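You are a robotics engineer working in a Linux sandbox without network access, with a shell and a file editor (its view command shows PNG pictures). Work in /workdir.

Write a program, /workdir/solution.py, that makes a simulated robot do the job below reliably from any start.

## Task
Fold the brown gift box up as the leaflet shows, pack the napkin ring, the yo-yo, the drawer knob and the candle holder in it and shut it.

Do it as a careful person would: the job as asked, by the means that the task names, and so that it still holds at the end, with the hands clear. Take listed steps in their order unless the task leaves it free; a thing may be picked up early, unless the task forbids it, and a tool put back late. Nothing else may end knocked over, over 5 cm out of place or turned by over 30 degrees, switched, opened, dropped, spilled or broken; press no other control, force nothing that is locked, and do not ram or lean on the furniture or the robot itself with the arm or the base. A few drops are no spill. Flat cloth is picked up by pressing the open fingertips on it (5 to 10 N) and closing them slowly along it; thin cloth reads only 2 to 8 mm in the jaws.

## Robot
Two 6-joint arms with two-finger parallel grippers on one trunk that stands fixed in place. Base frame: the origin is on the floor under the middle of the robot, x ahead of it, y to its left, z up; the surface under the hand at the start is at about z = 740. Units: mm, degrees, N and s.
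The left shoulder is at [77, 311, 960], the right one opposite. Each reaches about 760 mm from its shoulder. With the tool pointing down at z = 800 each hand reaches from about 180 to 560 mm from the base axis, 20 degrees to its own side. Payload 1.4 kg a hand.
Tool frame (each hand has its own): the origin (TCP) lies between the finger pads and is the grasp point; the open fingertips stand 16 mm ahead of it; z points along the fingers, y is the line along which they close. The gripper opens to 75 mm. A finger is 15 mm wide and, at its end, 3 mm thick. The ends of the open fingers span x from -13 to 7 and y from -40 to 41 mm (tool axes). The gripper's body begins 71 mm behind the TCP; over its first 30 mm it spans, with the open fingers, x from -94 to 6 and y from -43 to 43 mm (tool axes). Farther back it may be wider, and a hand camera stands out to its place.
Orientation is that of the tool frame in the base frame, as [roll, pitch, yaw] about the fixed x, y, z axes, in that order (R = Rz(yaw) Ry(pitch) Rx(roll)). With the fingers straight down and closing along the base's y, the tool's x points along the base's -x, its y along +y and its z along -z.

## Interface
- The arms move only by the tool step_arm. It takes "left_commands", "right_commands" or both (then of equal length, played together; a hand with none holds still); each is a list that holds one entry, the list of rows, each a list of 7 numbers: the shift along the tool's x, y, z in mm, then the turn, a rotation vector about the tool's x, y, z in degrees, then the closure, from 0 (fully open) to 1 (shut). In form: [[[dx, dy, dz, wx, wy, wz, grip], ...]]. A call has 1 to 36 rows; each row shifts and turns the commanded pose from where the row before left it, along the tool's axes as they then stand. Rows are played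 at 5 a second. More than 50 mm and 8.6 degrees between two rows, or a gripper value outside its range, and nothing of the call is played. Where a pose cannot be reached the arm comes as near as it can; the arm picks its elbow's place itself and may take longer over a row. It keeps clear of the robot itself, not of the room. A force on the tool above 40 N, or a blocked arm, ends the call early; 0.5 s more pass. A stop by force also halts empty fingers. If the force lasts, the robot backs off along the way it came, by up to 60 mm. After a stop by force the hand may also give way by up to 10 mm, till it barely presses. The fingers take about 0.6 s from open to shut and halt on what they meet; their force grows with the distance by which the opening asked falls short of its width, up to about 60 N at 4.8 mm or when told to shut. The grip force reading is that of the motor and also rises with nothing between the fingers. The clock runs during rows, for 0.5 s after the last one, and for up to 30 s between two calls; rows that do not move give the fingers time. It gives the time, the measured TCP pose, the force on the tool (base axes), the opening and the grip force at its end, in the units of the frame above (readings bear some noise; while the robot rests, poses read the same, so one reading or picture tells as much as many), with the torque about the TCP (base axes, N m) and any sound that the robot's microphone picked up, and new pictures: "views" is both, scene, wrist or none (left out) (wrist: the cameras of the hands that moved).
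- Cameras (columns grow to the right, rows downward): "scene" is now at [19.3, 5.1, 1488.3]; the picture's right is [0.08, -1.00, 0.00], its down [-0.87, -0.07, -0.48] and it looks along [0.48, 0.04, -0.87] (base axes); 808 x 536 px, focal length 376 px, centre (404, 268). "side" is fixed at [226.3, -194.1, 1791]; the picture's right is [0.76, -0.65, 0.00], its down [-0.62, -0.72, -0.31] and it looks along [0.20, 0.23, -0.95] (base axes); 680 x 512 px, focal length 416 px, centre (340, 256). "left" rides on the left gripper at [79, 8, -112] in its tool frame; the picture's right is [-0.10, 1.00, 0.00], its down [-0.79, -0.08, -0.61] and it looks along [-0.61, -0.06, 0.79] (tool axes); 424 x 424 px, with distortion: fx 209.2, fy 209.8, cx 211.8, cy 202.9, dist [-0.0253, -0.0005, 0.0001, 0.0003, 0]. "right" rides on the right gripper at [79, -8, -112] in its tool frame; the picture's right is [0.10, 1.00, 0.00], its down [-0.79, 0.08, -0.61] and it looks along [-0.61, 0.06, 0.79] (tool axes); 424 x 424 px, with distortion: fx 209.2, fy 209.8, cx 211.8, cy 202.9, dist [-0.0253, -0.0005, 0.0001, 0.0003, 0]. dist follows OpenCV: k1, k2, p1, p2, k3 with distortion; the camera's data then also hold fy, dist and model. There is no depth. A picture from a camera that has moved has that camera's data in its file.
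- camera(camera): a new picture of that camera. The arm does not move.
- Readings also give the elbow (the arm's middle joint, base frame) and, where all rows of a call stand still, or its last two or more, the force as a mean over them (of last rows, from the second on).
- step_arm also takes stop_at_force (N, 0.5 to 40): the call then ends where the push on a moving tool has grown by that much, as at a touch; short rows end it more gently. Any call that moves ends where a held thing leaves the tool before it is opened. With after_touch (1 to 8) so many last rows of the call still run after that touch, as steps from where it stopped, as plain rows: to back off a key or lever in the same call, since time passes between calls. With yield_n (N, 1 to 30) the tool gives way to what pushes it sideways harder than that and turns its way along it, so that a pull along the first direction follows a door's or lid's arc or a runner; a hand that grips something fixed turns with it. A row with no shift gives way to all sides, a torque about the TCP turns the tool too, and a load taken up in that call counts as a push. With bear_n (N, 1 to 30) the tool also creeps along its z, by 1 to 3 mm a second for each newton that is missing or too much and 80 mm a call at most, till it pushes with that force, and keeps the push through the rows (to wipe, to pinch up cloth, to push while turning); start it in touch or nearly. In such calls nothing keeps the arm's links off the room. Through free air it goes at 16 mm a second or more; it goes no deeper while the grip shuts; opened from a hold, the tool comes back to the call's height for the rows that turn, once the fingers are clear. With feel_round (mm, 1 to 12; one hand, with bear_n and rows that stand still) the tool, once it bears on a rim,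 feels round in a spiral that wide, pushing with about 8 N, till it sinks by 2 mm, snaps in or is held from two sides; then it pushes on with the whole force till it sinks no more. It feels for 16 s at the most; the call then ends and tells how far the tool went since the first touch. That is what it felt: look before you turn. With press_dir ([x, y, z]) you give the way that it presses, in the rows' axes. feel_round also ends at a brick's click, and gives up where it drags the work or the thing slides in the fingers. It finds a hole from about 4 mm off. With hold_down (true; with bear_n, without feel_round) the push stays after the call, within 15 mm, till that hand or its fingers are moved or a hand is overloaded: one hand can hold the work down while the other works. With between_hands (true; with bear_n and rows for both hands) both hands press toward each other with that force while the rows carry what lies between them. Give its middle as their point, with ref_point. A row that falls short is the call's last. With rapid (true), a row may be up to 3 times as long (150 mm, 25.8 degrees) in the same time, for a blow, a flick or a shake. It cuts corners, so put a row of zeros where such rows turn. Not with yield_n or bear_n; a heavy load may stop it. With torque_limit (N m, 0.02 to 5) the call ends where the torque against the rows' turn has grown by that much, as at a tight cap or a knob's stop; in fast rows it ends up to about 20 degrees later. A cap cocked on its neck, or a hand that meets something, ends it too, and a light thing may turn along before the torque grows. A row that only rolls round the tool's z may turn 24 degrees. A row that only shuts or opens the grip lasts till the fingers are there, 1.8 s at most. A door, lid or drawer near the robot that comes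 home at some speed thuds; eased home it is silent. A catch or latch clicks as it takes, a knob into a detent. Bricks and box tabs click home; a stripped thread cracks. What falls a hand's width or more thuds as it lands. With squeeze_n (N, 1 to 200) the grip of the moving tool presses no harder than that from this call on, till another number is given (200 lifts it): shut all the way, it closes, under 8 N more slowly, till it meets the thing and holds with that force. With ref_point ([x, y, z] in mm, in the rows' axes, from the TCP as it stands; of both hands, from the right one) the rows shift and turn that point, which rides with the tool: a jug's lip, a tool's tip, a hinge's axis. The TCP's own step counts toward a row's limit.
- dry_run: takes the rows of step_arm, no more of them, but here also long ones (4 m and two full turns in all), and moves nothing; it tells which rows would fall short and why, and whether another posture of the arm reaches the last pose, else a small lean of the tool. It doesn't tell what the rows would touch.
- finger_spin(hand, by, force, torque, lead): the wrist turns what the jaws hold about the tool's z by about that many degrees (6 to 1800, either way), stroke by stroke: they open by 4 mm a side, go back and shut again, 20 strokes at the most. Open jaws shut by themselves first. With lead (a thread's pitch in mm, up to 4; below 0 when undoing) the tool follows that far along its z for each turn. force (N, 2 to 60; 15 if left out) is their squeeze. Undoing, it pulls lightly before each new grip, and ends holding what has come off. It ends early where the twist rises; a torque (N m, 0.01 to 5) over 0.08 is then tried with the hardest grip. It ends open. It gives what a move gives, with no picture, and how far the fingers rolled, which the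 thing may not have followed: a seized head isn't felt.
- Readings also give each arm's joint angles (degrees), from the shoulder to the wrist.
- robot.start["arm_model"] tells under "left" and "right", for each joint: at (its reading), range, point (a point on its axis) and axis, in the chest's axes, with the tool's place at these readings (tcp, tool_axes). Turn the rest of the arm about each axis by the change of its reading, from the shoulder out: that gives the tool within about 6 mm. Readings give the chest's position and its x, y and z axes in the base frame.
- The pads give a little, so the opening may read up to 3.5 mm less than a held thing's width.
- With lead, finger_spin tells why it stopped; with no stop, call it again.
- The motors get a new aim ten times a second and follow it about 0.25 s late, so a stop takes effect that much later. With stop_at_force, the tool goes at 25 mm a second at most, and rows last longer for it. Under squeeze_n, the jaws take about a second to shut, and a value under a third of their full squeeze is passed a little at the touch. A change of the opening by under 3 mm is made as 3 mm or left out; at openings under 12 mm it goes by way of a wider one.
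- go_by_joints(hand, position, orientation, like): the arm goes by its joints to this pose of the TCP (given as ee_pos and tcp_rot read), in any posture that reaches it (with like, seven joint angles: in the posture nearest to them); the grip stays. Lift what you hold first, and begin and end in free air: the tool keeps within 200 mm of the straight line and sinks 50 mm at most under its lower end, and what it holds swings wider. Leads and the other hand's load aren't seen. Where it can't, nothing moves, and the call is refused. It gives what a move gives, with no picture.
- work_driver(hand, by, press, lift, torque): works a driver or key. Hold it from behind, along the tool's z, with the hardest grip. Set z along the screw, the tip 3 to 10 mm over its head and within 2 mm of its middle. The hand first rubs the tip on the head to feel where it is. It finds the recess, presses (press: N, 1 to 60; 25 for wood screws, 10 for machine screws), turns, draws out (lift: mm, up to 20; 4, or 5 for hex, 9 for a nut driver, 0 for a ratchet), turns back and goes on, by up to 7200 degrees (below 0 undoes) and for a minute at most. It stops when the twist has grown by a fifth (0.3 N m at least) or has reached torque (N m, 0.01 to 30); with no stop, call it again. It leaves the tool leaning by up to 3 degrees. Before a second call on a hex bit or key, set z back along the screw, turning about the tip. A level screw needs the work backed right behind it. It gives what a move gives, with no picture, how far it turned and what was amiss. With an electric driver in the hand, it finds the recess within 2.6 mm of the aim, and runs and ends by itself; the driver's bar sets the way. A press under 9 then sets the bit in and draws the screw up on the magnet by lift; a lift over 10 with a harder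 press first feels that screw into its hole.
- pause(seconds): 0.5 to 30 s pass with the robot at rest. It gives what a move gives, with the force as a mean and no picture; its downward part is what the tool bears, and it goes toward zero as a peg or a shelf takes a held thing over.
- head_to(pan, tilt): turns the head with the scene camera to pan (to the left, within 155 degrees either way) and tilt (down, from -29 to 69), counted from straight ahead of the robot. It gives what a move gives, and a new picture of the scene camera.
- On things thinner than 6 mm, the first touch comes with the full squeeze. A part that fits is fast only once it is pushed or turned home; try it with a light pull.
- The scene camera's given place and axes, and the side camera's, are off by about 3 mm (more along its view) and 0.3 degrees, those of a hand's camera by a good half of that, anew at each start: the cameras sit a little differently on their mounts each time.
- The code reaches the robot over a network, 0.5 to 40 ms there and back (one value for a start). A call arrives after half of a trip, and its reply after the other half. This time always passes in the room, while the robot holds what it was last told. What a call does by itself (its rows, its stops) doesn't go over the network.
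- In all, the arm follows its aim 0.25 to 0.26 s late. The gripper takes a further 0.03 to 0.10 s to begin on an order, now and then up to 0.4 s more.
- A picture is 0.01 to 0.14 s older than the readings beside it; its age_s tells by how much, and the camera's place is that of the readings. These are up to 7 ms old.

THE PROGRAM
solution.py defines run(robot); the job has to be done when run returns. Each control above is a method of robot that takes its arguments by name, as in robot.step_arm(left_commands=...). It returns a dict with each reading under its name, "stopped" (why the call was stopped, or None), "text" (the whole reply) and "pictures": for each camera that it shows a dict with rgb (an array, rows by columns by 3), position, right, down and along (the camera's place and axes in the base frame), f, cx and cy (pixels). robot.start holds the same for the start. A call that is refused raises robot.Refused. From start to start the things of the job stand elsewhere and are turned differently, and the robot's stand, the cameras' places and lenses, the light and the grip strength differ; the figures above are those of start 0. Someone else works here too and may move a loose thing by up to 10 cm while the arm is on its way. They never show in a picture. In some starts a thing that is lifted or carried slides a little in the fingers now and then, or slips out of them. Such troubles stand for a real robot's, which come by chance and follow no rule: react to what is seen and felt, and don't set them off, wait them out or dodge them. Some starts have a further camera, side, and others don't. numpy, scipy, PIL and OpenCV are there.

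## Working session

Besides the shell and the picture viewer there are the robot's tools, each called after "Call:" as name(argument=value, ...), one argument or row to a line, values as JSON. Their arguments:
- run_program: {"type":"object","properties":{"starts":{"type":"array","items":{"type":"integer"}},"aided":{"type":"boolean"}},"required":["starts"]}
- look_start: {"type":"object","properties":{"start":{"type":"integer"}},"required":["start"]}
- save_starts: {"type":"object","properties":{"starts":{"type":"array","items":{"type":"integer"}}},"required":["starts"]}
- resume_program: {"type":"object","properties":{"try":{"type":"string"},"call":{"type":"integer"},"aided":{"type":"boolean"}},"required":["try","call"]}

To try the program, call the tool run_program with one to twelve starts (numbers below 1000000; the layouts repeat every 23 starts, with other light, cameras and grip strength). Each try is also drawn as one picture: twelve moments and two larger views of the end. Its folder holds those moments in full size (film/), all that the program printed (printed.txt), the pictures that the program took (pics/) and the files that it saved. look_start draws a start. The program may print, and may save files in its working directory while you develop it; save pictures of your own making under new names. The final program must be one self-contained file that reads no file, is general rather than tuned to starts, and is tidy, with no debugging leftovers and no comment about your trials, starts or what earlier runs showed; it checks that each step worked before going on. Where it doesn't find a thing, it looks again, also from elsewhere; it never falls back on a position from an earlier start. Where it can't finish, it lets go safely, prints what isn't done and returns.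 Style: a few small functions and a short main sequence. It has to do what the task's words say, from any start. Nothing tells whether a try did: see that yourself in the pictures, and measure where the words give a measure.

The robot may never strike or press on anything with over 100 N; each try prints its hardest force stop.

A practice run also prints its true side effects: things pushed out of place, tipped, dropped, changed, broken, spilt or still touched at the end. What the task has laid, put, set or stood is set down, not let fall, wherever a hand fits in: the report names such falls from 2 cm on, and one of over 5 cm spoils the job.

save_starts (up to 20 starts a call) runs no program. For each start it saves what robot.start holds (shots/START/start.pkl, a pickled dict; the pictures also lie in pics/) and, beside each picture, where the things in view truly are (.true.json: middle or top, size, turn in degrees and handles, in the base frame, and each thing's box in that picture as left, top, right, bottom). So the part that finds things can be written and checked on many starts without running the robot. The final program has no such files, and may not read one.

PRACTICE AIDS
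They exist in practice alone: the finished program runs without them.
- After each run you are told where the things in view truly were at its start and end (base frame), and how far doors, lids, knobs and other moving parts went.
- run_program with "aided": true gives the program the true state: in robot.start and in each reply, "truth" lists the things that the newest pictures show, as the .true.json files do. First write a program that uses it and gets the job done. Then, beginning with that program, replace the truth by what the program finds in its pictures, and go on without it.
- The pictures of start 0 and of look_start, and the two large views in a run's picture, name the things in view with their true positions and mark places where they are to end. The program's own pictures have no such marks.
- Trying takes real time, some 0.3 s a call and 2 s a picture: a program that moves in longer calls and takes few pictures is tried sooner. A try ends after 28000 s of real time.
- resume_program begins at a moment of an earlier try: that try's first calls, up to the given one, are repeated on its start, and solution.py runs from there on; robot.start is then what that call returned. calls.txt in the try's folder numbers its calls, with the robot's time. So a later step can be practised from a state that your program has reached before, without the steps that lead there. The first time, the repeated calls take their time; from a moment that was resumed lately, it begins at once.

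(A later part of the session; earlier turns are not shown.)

```bash
cd /workdir; ls; wc -l src/*.py dev/*.py; cat mk.sh vr.sh ck.sh lg.sh
```

```text
__pycache__
ck.sh
dev
lg.sh
mk.sh
pics
runs
shots
solution.py
src
start0
stats.py
v
vr.sh
   307 src/a_core.py
    86 src/b_eye.py
   328 src/c_task.py
    20 src/y_job.py
   105 src/z_dev.py
    26 dev/e1.py
    23 dev/e10.py
    14 dev/e11.py
    19 dev/e2.py
    29 dev/e3.py
    15 dev/e4.py
     8 dev/e5.py
    14 dev/e6.py
    17 dev/e7.py
    19 dev/e8.py
    24 dev/e9.py
    18 dev/f1.py
     6 dev/f2.py
    25 dev/fake.py
    22 dev/g1.py
    41 dev/gfit.py
     6 dev/guard.py
    44 dev/kin.py
    22 dev/leaf.py
    40 dev/lib0.py
   152 dev/lib1.py
   194 dev/lib2.py
    11 dev/mont.py
     5 dev/pre.py
    78 dev/prim.py
    15 dev/show.py
    24 dev/t1.py
    13 dev/t10.py
    38 dev/t2.py
    26 dev/t3.py
    17 dev/t4.py
    17 dev/t5.py
    40 dev/t6.py
    14 dev/t7.py
    27 dev/t8.py
    14 dev/t9.py
    16 dev/top.py
     2 dev/v1.py
    41 dev/vis0.py
  2022 total
#!/bin/bash
cd /workdir; cat src/[a-c]_*.py src/z_dev.py src/y_job.py "$@" dev/guard.py > solution.py; python3 -m py_compile solution.py
#!/bin/bash
mkdir -p /tmp/vr; cd /tmp/vr; python3 -c "
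exec(open('/workdir/solution.py').read())
run(Virtual(${1:-3}))"; cat log.txt
#!/bin/bash
cd /tmp/vr && python3 /workdir/dev/fake.py ${1:-3} 2>&1 | tail -4
#!/bin/bash
cat $(ls -d /workdir/runs/* | tail -${2:-1} | head -1)/log.txt | tail -n +${1:-1} | sed -E 's/ [A-Z]+=-?0\.[0-4]\b//g; s/ +/ /g; s/\[ /[/g; s/\.0\b//g; s/\. / /g; s/\.\]/]/g'
```

```bash
cd /workdir; cat src/a_core.py
```

```text
"""Fold a mailer box from its flat blank, pack four things in it and shut it.

Millimetres, degrees and newtons throughout. The box's own frame has its origin under the
middle of the floor, y toward the lid and z up.
"""
from collections import namedtuple

import cv2
import numpy as np
from scipy.optimize import least_squares
from scipy.spatial.transform import Rotation


class Failed(Exception):
    """A step did not work and could not be put right."""


# ---------------------------------------------------------------- geometry

TABLE = 740.0
X, Y, Z = np.eye(3)
SIDE = {"left": 1, "right": -1}
OTHER = {"left": "right", "right": "left"}


def cs(angle):
    return np.array([np.cos(np.radians(angle)), np.sin(np.radians(angle))])


def azimuth(v):
    return np.degrees(np.arctan2(v[1], v[0]))


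def wrap(angle):
    return (angle + 180) % 360 - 180


def rot(axis, angle):
    (x, y, z), (c, s) = axis, cs(angle)
    return c * np.eye(3) + s * np.array([[0, -z, y], [z, 0, -x], [-y, x, 0]]) + (1 - c) * np.outer(axis, axis)


def rotvec(R):
    return Rotation.from_matrix(R).as_rotvec(degrees=True)


def matrix(v):
    return Rotation.from_rotvec(v, degrees=True).as_matrix()


def tool(heading, toward=0, tilt=0):
    """The tool pointing down with its camera toward one azimuth, then leant toward another."""
    return rot(np.r_[cs(toward + 90), 0], tilt) @ rot(Z, heading) @ np.diag([1.0, -1, -1])


TIP = np.array([0, 0, 16.0])

# The point `tip` of the tool is at `at`, the jaws are `gap` apart and the tool exerts `push`.
Way = namedtuple("Way", "at R gap push tip", defaults=(0, np.zeros(3), TIP))


class Frame:
    """A frame on the table; a mirrored one turns the right hand's moves into the left hand's."""

    def __init__(self, x, y, yaw, mirror=1):
        self.origin, self.yaw, self.mirror = np.array([x, y, TABLE]), yaw, mirror
        self.R = rot(Z, yaw) * (1, mirror, 1)

    def at(self, x, y, z=0):
        return self.origin + self.R @ (x, y, z)

    def local(self, point):
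        return (point - self.origin) @ self.R

    def sub(self, x, y, yaw=0, mirror=1):
        return Frame(*self.at(x, y)[:2], self.yaw + self.mirror * yaw, self.mirror * mirror)

    def side(self, hand):
        """This frame, with its x toward the given hand."""
        return self if hand == "right" else self.sub(0, 0, 180, -1)

    def way(self, at, R, gap=0, push=(0, 0, 0), tip=TIP):
        flip = (1, self.mirror, 1)
        return Way(self.at(*at), self.R @ R * flip, gap, self.R @ push, np.multiply(tip, flip))


# ---------------------------------------------------------------- the arms

JOINT_RANGE = np.array([[-148, -88, 14, -88, 2, -118], [173, 118, 175, 88, 178, 118]])
STIFFNESS = np.array([80, 80, 80, 17, 15, 15.0])  # N m / rad
FRICTION = np.array([0.3, 1.2, 0.95, 0.55, 0.7, 0.58])  # how far a joint trails its aim
BACKLASH = np.array([0.25, 0.1, 0, 0.25, 0.2, 0.35])
FLEX = 0.12  # share of a joint's yielding that its reading does not show
HULL = [((84, 0, -118), 35), ((-44, 0, -75), 70), ((-44, 0, -150), 48)]  # balls round the gripper


def forward(hand, q):
    s = SIDE[hand]
    R = rot(Z, -s * q[0])
    p = np.array([60, 300 * s, 960]) + R @ (20, 0, 0)
    for bend, link in ((q[1], (0, 0, 264)), (q[2] - 90, (245, 0, 60)), (q[3], (74, 0, 0))):
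        R = R @ rot(Y, bend)
        p = p + R @ link
    R = R @ rot(Z, s * (q[4] - 90)) @ rot(X, -s * q[5])
    return p + R @ (166.3, 0, -44), R @ rot(Y, 90)


def inverse(hand, p, R):
    s = SIDE[hand]
    wrist = p - R @ (44, 0, 166.3) - (60, 300 * s, 960)
    L = rot(Z, -azimuth(wrist)) @ R
    swing, pitch = np.degrees(np.arcsin(L[1, 2])), azimuth((L[0, 2], -L[2, 2]))
    M = (rot(Y, pitch) @ rot(Z, swing)).T @ L
    reach = np.array([np.hypot(*wrist[:2]) - 20, wrist[2]]) - 74 * cs(-pitch)
    a, b, c = 264, np.hypot(245, 60), np.hypot(*reach)
    shoulder, elbow = np.degrees(np.arccos(np.clip(
        [(a * a + c * c - b * b) / (2 * a * c), (a * a + b * b - c * c) / (2 * a * b)], -1, 1)))
    q2, q3 = 90 - azimuth(reach) - shoulder, 180 + azimuth((245, 60)) - elbow
    return np.array([-s * azimuth(wrist), q2, q3, pitch + 90 - q2 - q3, 90 + s * swing,
                     -s * azimuth((-M[2, 0], M[1, 0]))])


def sag(q):
    """How far the joints bend under the arm's weight beyond what they read."""
    upper, fore, wrist = cs(q[1])[1], cs(q[1] + q[2] - 103.8)[0], cs(q[1] + q[2] + q[3] - 90)[0]
    return np.array([0, 0.5 * upper + 0.35 * fore + 0.1 * wrist, 0.3 * fore + 0.09 * wrist, 0.7 * wrist, 0, 0])


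def yielding(hand, q, way):
    """How far each joint's aim must lead for the tool to exert way.push."""
    if not way.push.any():
        return np.zeros(6)
    points = np.array([p + R @ way.tip for p, R in (forward(hand, q + d) for d in np.eye(7, 6) * 0.01)])
    return np.degrees((points[:6] - points[6]) @ way.push / 1000 / np.radians(0.01) / STIFFNESS)


def room(hand, ways):
    """The least room, in degrees or thirds of a millimetre, that the ways leave to the arm's limits."""
    least = 90
    for way in ways:
        q = inverse(hand, way.at - way.R @ way.tip, way.R)
        for q in (q, q + yielding(hand, q, way)):
            p, R = forward(hand, q)
            body = min(np.hypot(*np.maximum((p + R @ c)[::2] - (150, 830), 0)) - r for c, r in HULL)
            least = min(least, *(q - JOINT_RANGE[0] - (0, 0, 8, 0, 0, 0)), *(JOINT_RANGE[1] - q), body / 3)
    return least


def choose(hand, plan, options):
    """The first option whose ways plan(option) are well within reach, else the one that comes nearest."""
    return max(options, key=lambda option: min(room(hand, plan(option)), 7))


class Arm:
    """Turns true poses of one tool into rows that allow for the joints' offsets, friction and softness."""

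    def __init__(self, hand, reading):
        self.hand, self.offset, self.height, self.views = hand, np.zeros(6), 0.0, []
        self.sense = np.zeros(6)
        self.read(reading)
        self.restart(self.width)

    def read(self, reading):
        R = Rotation.from_euler("xyz", reading[self.hand + "_tcp_rot"], degrees=True).as_matrix()
        self.q = inverse(self.hand, np.array(reading[self.hand + "_ee_pos"]), R)
        self.width = reading[self.hand + "_gripper_width"]

    def restart(self, gap):
        """Go on from where the arm is read, which is now its aim."""
        self.aim, self.lead = self.q, np.zeros(6)
        self.settle()
        self.way = Way(self.point(), self.pose()[1], gap)

    def bent(self):
        """The true joint angles, but for their offsets."""
        return self.q + sag(self.q) - BACKLASH * self.sense - FLEX * self.lead

    def pose(self):
        p, R = forward(self.hand, self.bent() + self.offset)
        return p + self.height * Z, R

    def point(self, tip=TIP):
        p, R = self.pose()
        return p + R @ tip

    def error(self):
        return self.point(self.way.tip) - self.way.at

    def joints(self, way):
        q = inverse(self.hand, way.at - way.R @ way.tip - self.height * Z, way.R) - self.offset
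        return q - sag(q)

    def settle(self):
        """Let the next move begin from where the freely hanging arm has come to rest."""
        self.goal = self.q - BACKLASH * self.sense

    def rows(self, way):
        q = self.joints(way)
        self.sense = np.clip(self.sense + (q - self.goal) / 0.15, -1, 1)
        self.goal, self.way, self.lead = q, way, yielding(self.hand, q, way)
        p0, R0 = forward(self.hand, self.aim)
        q = q + (1 + FLEX) * self.lead + (FRICTION + BACKLASH) * self.sense
        self.aim = np.clip(q, JOINT_RANGE[0] + 1, JOINT_RANGE[1] - 1)
        p1, R1 = forward(self.hand, self.aim)
        shift, turn = p1 - p0, rotvec(R0.T @ R1)
        n = int(max(np.linalg.norm(shift) / 49, np.linalg.norm(turn) / 8.4)) + 1
        grip = float(np.clip(1 - way.gap / 75, 0, 1))
        return [[*map(float, shift @ R0 @ matrix(turn * k / n) / n), *map(float, turn / n), grip] for k in range(n)]

    def steps(self, ways, speed):
        """The ways cut into steps of one row each."""
        last, out = self.way, []
        for way in ways:
            start, turn = last.at + last.R @ (way.tip - last.tip), rotvec(last.R.T @ way.R)
            n = int(max(np.linalg.norm(way.at - start) / speed, np.linalg.norm(turn) / min(speed, 7),
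                        np.linalg.norm(way.push - last.push) / 3)) + 1
            out += [Way(start + (way.at - start) * u, last.R @ matrix(turn * u), way.gap,
                        last.push + (way.push - last.push) * u, way.tip) for u in np.arange(1, n + 1) / n]
            last = way
        return out


class Hands:
    """Moves the two arms along ways."""

    def __init__(self, robot):
        self.robot, self.arm = robot, {hand: Arm(hand, robot.start) for hand in SIDE}
        self.heard, self.lost = "", set()

    def read(self, reply):
        self.heard += reply["text"]
        for arm in self.arm.values():
            arm.read(reply)

    def move(self, hand, ways, speed=35, wait=2, **limits):
        """Play the ways, at so many millimetres a row."""
        arm = self.arm[hand]
        rows = [row for step in arm.steps(ways, speed) for row in arm.rows(step)]
        rows += [[0] * 6 + rows[-1][6:]] * wait
        for k in range(0, len(rows), 36):
            reply = self.robot.step_arm(**{hand + "_commands": [rows[k:k + 36]]}, **limits)
            self.read(reply)
            if reply["stopped"] or "out of reach" in reply["text"]:
                for each in self.arm.values() if reply["stopped"] else [arm]:
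                    each.restart(each.way.gap)
                    self.lost.add(each.hand)
                raise Failed(f"the {hand} arm was stopped")

    def hover(self, hand, way, speed=35):
        """Go to a way in free air, exactly."""
        arm = self.arm[hand]
        self.move(hand, [way], speed)
        if np.linalg.norm(arm.error()) > 2:
            arm.settle()
            self.move(hand, [way])

    def touch(self, hand, way, force):
        """Come down on a surface and press on it; this tells the tool's true height."""
        arm, pressing = self.arm[hand], way._replace(push=-force * Z)
        self.move(hand, [way._replace(at=way.at - 2 * Z), pressing._replace(at=way.at - 2 * Z)], 8)
        error = way.at[2] - arm.point(way.tip)[2]
        if abs(error) > 12:
            raise Failed(f"the {hand} hand did not come down where it should")
        arm.height += error
        arm.way, arm.goal = pressing, arm.joints(way)

    def crank(self, hand, path, start, end, force, most):
        """Follow path(angle, force) round a hinge, pushing as much harder as it takes to keep up."""
        arm, angle = self.arm[hand], start
        for _ in range(25):
            way = arm.way
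            lag = -arm.error() @ way.push / max(np.linalg.norm(way.push), 0.1)
            waiting = lag > 2.5 and force < most
            if angle == end and not waiting:
                break
            force = np.clip(force + 0.2 * lag, 1, most)
            angles = [angle] if waiting else np.minimum(angle + np.array([5, 10, 15]), end)
            self.move(hand, [path(a, force) for a in angles], 5, wait=1)
            angle = angles[-1]
        return force

    def rise(self, hand, height=75):
        """Stop pushing and go straight up to a height above the table."""
        arm = self.arm[hand]
        free = arm.way._replace(push=np.zeros(3))
        if free.at[2] < TABLE + height - 1 or arm.way.push.any():
            self.move(hand, [free, free._replace(at=np.r_[free.at[:2], max(TABLE + height, free.at[2])])], 15)

    def travel(self, hand, way, height=75):
        """Go up, over to above the way, and down to it."""
        self.rise(hand, height)
        if way.at[2] < TABLE + height:
            self.move(hand, [way._replace(at=np.r_[way.at[:2], TABLE + height])], wait=0)
        self.hover(hand, way, 20)

    def withdraw(self, hand, height=75):
        """Leave the work to the other hand and the cameras."""
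        arm = self.arm[hand]
        away = Way(np.array([330, 330 * SIDE[hand], TABLE + 170]), tool(180), arm.way.gap)
        if np.linalg.norm(arm.way.at - away.at) > 1:
            self.rise(hand, height)
            self.move(hand, [away])
        if hand in self.lost:
            p, R = forward(hand, arm.aim)
            self.read(self.robot.go_by_joints(hand=hand, position=p.tolist(),
                                              orientation=Rotation.from_matrix(R).as_euler("xyz", degrees=True).tolist()))
            self.lost.remove(hand)
```

```bash
cd /workdir; cat src/c_task.py
```

```text
# ---------------------------------------------------------------- the job

FOLDING_POSE = Frame(400, 0, -90)
PACKING_POSE = Frame(370, 60, -180)
WALL, HALF_WIDTH, HALF_DEPTH = 45, 91.5, 61.5
FINGER = np.array([(x, y, -up) for up, back, half in ((0, 6, 2.5), (8, 13, 4.2), (16, 20, 6), (24, 27, 9), (32, 34, 12))
                   for x in (6, -back) for y in (half, -half)])  # the shut fingers, from their tip


def xz(v, y=0):
    return np.array([v[0], y, v[1]])


def under(angle, tilt, length, depth=11):
    """Where, out and up from its hinge, a shut fingertip holds a flap at an angle."""
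    face = 103 - tilt
    if angle < face:
        return length * cs(angle) + 1.5 * cs(angle - 90) - depth * cs(face) + 2.5 * cs(face - 90) + (0, 1.5)
    return (length - depth) * cs(angle) + 4 * cs(angle - 90) + (0, 1.5)


def backed(way, distance):
    return way._replace(at=way.at - distance * way.R[:, 2])


def fingertip(gap, side=1):
    return np.array([0, side * gap / 2, 16])


class Job:
    def __init__(self, hands):
        self.hands = hands

    def facing(self):
        """The box's frame, or that frame turned round, whichever has its y away from the robot."""
        return self.box if self.box.R[0, 1] > 0 else self.box.sub(0, 0, 180)

    def clear(self):
        """Take both hands away, the one that holds the card last, and look."""
        for hand in sorted(SIDE, key=lambda hand: self.hands.arm[hand].way.push.any()):
            self.hands.withdraw(hand)
        self.look()

    def calibrate(self):
        centre = Frame(np.clip(self.box.origin[0], 390, 420), np.clip(self.box.origin[1], -80, 80), -90)
        for hand in SIDE:
            for at, R in (((90, -80, 140), tool(-100, -30, 15)), ((100, -70, 90), tool(-70, 0, 25)),
                          ((70, -90, 70), tool(-110, -60, 5))):
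                self.hands.move(hand, [centre.side(hand).way(at, R)])
                self.calibrate_by(hand)
            self.hands.withdraw(hand)

    def calibrate_by(self, hand):
        picture = Picture(self.hands.robot.camera(camera=hand)["pictures"][hand])
        return calibrate(self.hands.arm[hand], picture, self.box)

    def hold(self, hand, way, force=16):
        """Press the card down with the shut fingertips."""
        self.hands.travel(hand, way._replace(at=way.at + 20 * Z))
        self.hands.touch(hand, way, force)

    def drag(self, goal):
        """Slide the flat blank under a fingertip till its middle is at the goal."""
        for _ in range(3):
            shift = goal - self.box.origin
            if np.linalg.norm(shift) < 25:
                return
            hand = "left" if self.box.origin[1] > 0 else "right"
            start = Way(self.box.at(0, 0, 3), tool(180, 125 * SIDE[hand], 15))
            along = shift / np.linalg.norm(shift)
            self.hold(hand, start, 12)
            pull, end = 10 * along - 12 * Z, start.at + shift - 10 * along
            self.hands.move(hand, [start._replace(push=pull), Way(end, start.R, 0, pull), Way(end, start.R, 0, -6 * Z)], 10)
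            self.hands.withdraw(hand)
            self.look()

    def crease_side(self, hand):
        """Start a side's fold: one hand holds it down while the other lifts the blank by its far edge."""
        lifter, hands = OTHER[hand], self.hands
        self.hold(hand, self.facing().side(hand).way((114, 0, 3), tool(-90, 0, 25)))
        hinge, span = self.facing().side(lifter).sub(-HALF_WIDTH, 0), 2 * HALF_WIDTH + WALL

        def way(at, push=(0, 0)):
            return hinge.way(xz(at), tool(-90, 0, 12), 30, xz(push), fingertip(30, -1))

        def arc(angles):
            return [way((span - 3) * cs(a), -6 * cs(a)) for a in angles]

        hands.travel(lifter, way((span + 14, 20)))
        hands.touch(lifter, way((span + 12, 0)), 6)
        hands.move(lifter, [way((span, 0), (-10, -6)), way((span - 2, 0), (-8, -3))], 4)
        hands.move(lifter, arc(range(0, 46, 5)), 8)
        self.peek(lifter)
        hands.move(lifter, arc(range(45, 9, -5)) + [way((span - 3) * cs(8), (-2, 0)), way((span + 25, 25))], 12)
        self.clear()

    def sweep(self, hand, hinge, R, length, top, force, start=20):
        """Fold a flap that stands off the table over to an angle, with a finger behind it."""
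        def way(at, push=(0, 0)):
            return hinge.way(xz(at), R, 0, xz(push))

        def arc(angles, share):
            return [way(under(a, 40, length), force * np.clip(share(a), 0, 1) * cs(a + 90)) for a in angles]

        self.hands.travel(hand, way((length + 24, 15)))
        self.hands.move(hand, [way((length + 12, 1)), way((length - 6, 1))], 10)
        force = self.hands.crank(hand, lambda a, f: way(under(a, 40, length), f * cs(a + 90)), start, top, 2, 12)
        self.peek(hand)
        self.hands.move(hand, arc(range(top, 70, -10), lambda a: (a - top + 50) / 50) + [way((length, 55))], 8)

    def fold_side(self, hand):
        self.hold(OTHER[hand], self.facing().side(OTHER[hand]).way((10, 0, 3), tool(-90, 0, 25)))
        self.sweep(hand, self.facing().side(hand).sub(HALF_WIDTH, 0), tool(-90, 0, 40), WALL, 143, 5.5)
        self.clear()

    def fold_ears(self, hand):
        self.hold(OTHER[hand], self.box.side(OTHER[hand]).way((30, 0, 3), tool(-90, 0, 25)))
        frame, lean = self.box.side(hand), rot(Y, 94 - self.angle(hand + " side"))
        self.fold_back_ear(hand, frame, lean)
        self.fold_front_ear(hand, frame, lean)
        self.clear()

    def fold_back_ear(self, hand, frame, lean):
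        """Push the ear round with a finger, low at first so that the side does not give way instead."""
        R = rot(Y, 25) @ tool(-90, -90, 6)
        hull = FINGER @ R.T

        def way(angle, off=0, lift=0):
            turn, share = lean @ rot(Z, angle), np.clip(angle / 85, 0, 1)
            height, ahead = 15 + 14 * share, -turn @ X
            off += 1.5 + (hull[hull @ lean @ Z < 46 - height] @ ahead).max()
            at = (HALF_WIDTH, 58.2, 1.5 + lift) + turn @ (off, 41 - 7 * share, height)
            return frame.way(at, R, 0, np.clip(angle / 50, 0, 3) * ahead * (lift == 0))

        self.hands.travel(hand, way(-10, 12, 4))
        self.hands.move(hand, [way(a) for a in range(-10, 91, 10)], 6)
        self.peek(hand)
        self.hands.move(hand, [way(a) for a in range(100, 166, 5)], 6)
        self.peek(hand)
        self.hands.move(hand, [way(a, 2, 1) for a in range(165, 59, -15)] + [way(60, 2, 50)], 12)

    def fold_front_ear(self, hand, frame, lean):
        """Take the ear between the fingers and turn it round its hinge."""
        def way(angle, gap=0):
            turn = lean @ rot(Z, -angle)
            push = -np.clip(angle / 50, 0, 3) * turn @ X * (gap == 0)
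            return frame.way((HALF_WIDTH, -58.2, 1.5) + turn @ (0, -35, 27), turn @ tool(90), gap, push)

        self.pinch(hand, way(30)._replace(push=np.zeros(3)), 70)
        self.hands.move(hand, [way(a) for a in range(30, 166, 5)], 6)
        self.peek(hand)
        self.hands.move(hand, [way(a) for a in range(160, 99, -10)] + [way(88)._replace(push=np.zeros(3))], 8)
        self.let_go(hand)

    def pinch(self, hand, way, gap=36):
        """Take hold of a standing wall."""
        self.hands.travel(hand, way._replace(at=way.at - 50 * way.R[:, 2], gap=gap))
        self.hands.hover(hand, way._replace(gap=gap), 15)
        self.hands.move(hand, [way], wait=5)

    def let_go(self, hand):
        way = self.hands.arm[hand].way._replace(push=np.zeros(3))
        self.hands.move(hand, [way])
        self.hands.move(hand, [way._replace(gap=30)] * 4 + [way._replace(gap=30, at=way.at - 50 * way.R[:, 2])], 15,
                        squeeze_n=200)

    def side_grip(self, wall, y, lean):
        """The point and the tool's axes for pinching a side that stands at an angle, leant toward the front."""
        return xz((HALF_WIDTH, 1.5) + 16 * cs(wall), y), rot(Y, 90 - wall) @ tool(-90, -90, lean)

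    def hold_side(self, hand):
        """Pinch a side, set it upright and press the tray down by it."""
        frame = self.box.side(hand)
        self.pinch(hand, frame.way(*self.side_grip(self.angle(hand + " side"), 15, 9)))
        self.hands.move(hand, [frame.way(*self.side_grip(91, 15, 9), 0, -14 * Z)], 5)

    def by_a_side(self, plan, leans):
        """Pinch a side with whichever hand and lean reach best, and go along plan(side, lean)."""
        def reach(option):
            ways = plan(*option[1:])
            return min(room(option[0], [backed(ways[0], 50), *ways]), 12)

        hand, *grip = max([(hand, side, lean) for lean in leans for side in SIDE for hand in (side, OTHER[side])], key=reach)
        ways = plan(*grip)
        self.pinch(hand, ways[0])
        self.hands.move(hand, ways, 6)
        self.let_go(hand)
        self.clear()

    def crease_end(self, end):
        """Start the fold of the front or back wall by tipping the tray onto it."""
        pivot = np.array([0, end * HALF_DEPTH, 0])

        def plan(side, lean):
            at, R = self.side_grip(self.angle(side + " side"), end * 25, lean)
            return [self.box.side(side).way(pivot + rot(X, -end * a) @ (at - pivot), rot(X, -end * a) @ R, 0,
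                                            -min(a / 3, 7) * Z) for a in (*range(0, 56, 7), *range(56, -1, -7))]

        self.by_a_side(plan, (40, 30, 20, 10) if end > 0 else (-22, -10, 0))

    def carry(self, place):
        """Slide the tray to a place."""
        start = self.box
        shift, turn = (place.origin - start.origin)[:2], wrap(place.yaw - start.yaw)

        def plan(side, lean):
            grip = self.side_grip(self.angle(side + " side"), 0, lean)
            return [Frame(*(start.origin[:2] + u * shift), start.yaw + u * turn).side(side).way(*grip, 0, -2 * (u > 0) * Z)
                    for u in np.linspace(0, 1, 9)]

        self.by_a_side(plan, (9, 20, 0, -10))

    def roll_front(self):
        """Raise the front wall, roll its top and the inner wall over the ears and press the tabs home."""
        holder = min(SIDE, key=lambda hand: self.angle(hand + " side"))
        hand, hands = OTHER[holder], self.hands
        self.hold_side(holder)
        hinge = self.box.side(hand).sub(55, -HALF_DEPTH, -90)

        def way(at, tilt, gap=0, push=(0, 0)):
            return hinge.way(xz(at), rot(X, -22) @ tool(90, 0, tilt), gap, xz(push), fingertip(gap, -1))

        def behind(wall, roll, tilt, force, gap=0):
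            at = WALL * cs(wall) + 7 * cs(wall + min(0.8 * roll, 90)) + under(wall + roll, tilt, 44, 13)
            return way(at, tilt, gap, force * cs(wall + roll + 90))

        self.peek(holder)
        hands.travel(hand, way((112, 12), 28))
        hands.move(hand, [way((80, 12), 28)], 10)
        hands.move(hand, [behind(a, a / 6, np.interp(a, (60, 90), (28, 10)), a / 30) for a in range(25, 91, 5)], 6)
        self.peek(hand)
        hands.move(hand, [behind(90, a, np.interp(a, (15, 60), (10, 0)), 5.5, np.clip((a - 55) * 1.6, 0, 52))
                          for a in range(15, 146, 5)], 5)
        self.peek(hand)
        hands.move(hand, [way((-7, 17), 0, 0, (0, -6))], 10, wait=8)
        hands.move(hand, [way((-4, 17), 0, 0, (0, -6))], wait=5, squeeze_n=14)
        self.peek(hand)
        self.let_go(holder)
        seat = self.box.side(holder).way((60, -56, 48), tool(-90, -20, 25))
        hands.travel(holder, seat._replace(at=seat.at + 15 * Z))
        hands.move(holder, [seat._replace(push=-12 * Z)], 5)
        self.peek(hand)
        self.let_go(hand)
        self.clear()

    def fold_flap(self, hand, hinge, press, lean, top):
        """Fold a flap of the raised lid right over: the lid is pressed down till the flap lands on a finger."""
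        def way(at, push=(0, 0)):
            return hinge.way(xz(at), rot(Y, 44) @ tool(-90, -90, lean), 0, xz(push))

        def arc(angle, force):
            return way(under(angle, 44, 37, 9), force * cs(angle + 90))

        hands = self.hands
        hands.travel(hand, way((62, 12)), 100)
        hands.move(hand, [way((50, 6)), way((29, 6))], 10)
        self.peek(hand)
        hands.travel(OTHER[hand], press._replace(at=press.at + 55 * Z), 100)
        hands.move(OTHER[hand], [press._replace(push=-4 * Z)], 6, wait=0)
        hands.touch(OTHER[hand], press, 16)
        self.peek(hand)
        force = hands.crank(hand, arc, 30, top, 3, 12)
        self.peek(hand)
        hands.move(hand, [arc(a, force * max(a - top + 50, 0) / 50) for a in range(top, 70, -10)] + [way((37, 55))], 8)
        hands.withdraw(hand, 100)
        hands.rise(OTHER[hand], 100)
        self.clear()

    def fold_wing(self, hand):
        press = self.box.side(OTHER[hand]).way((10, 155, 3), tool(-80, -35, 28))
        self.fold_flap(hand, self.box.side(hand).sub(87, 168), press, 18, 190)

    def fold_lid_flap(self):
        press = self.box.way((0, 150, 3), tool(0, -90, 20))
        self.fold_flap("right", self.box.sub(0, 220, 90), press, 0, self.flaptop)

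    def shut(self):
        """Raise the back wall and the lid, guide the flap in behind the front wall and press the lid home."""
        hands, hinge, front = self.hands, self.box.sub(-20, HALF_DEPTH, 90), self.box.sub(30, -HALF_DEPTH, -90)

        def behind(wall, lid, force, tilt=40):
            at = WALL * cs(wall) + under(wall + lid, tilt, 113.5, 20)
            return hinge.way(xz(at), tool(-90, 0, tilt), 0, xz(force * cs(wall + lid + 90)))

        def guide(at, push=(0, 0)):
            return front.way(xz(at), tool(0, 0, 45), 0, xz(push))

        hands.travel("left", guide((4, 62)), 100)
        hands.move("left", [guide((0, 50)), guide((0, 50), (-6, -18))], 5)
        hands.travel("right", hinge.way((185, 0, 20), tool(-90, 0, 40)), 130)
        hands.move("right", [hinge.way((135, 0, 20), tool(-90, 0, 40))], 10)
        self.peek("left")
        hands.move("right", [behind(a, a / 5, 1.5) for a in range(20, 91, 5)], 10)
        self.peek("left", "right")
        hands.move("right", [behind(90, a, 2.5) for a in range(20, 41, 5)], 8)
        self.peek("left", "right")
        hands.move("left", [guide((0, 50)), guide((0, 58)), guide((28, 58))], 5)
        hands.move("right", [behind(90, a, 2.5) for a in range(45, 67, 7)], 5)
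        self.peek("left", "right")
        hands.move("left", [guide((10, 57)), guide((-11, 57), (-3, 0))], 4)
        self.peek("left", "right")
        hands.move("right", [behind(90, 72, 4), behind(90, 80, 6)], 5)
        self.peek("left", "right")
        hands.move("left", [guide((25, 85))], 10)
        hands.withdraw("left")
        hands.move("right", [behind(90, 90, 8, 30)], 5)
        self.peek("right", "scene")
        hands.move("right", [behind(90, 90, 18, 20)], 5)
        self.peek("right", "scene")
        hands.rise("right", 130)
        self.peek("right")
        self.clear()

    def move_thing(self, hand, name, goal):
        hands, start = self.hands, self.find(name)
        options = [tool(180, azimuth((60, 300 * SIDE[hand]) - start[:2]), t) for t in (0, 10, 20, 30, 40)]
        R = choose(hand, lambda R: [Way(p + z * Z, R, tip=np.zeros(3)) for p in (start, goal) for z in (22, 75)], options)
        way = Way(start + 22 * Z, R, 75, tip=np.zeros(3))
        hands.travel(hand, way._replace(at=start + 70 * Z))
        way = way._replace(at=self.find(name, hand) + 22 * Z)
        hands.hover(hand, way)
        hands.move(hand, [way._replace(gap=0)], wait=5)
        self.peek(hand)
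        hands.travel(hand, way._replace(at=goal + 22 * Z, gap=0))
        hands.move(hand, [hands.arm[hand].way._replace(gap=75)], wait=4)
        hands.rise(hand, 75)
```

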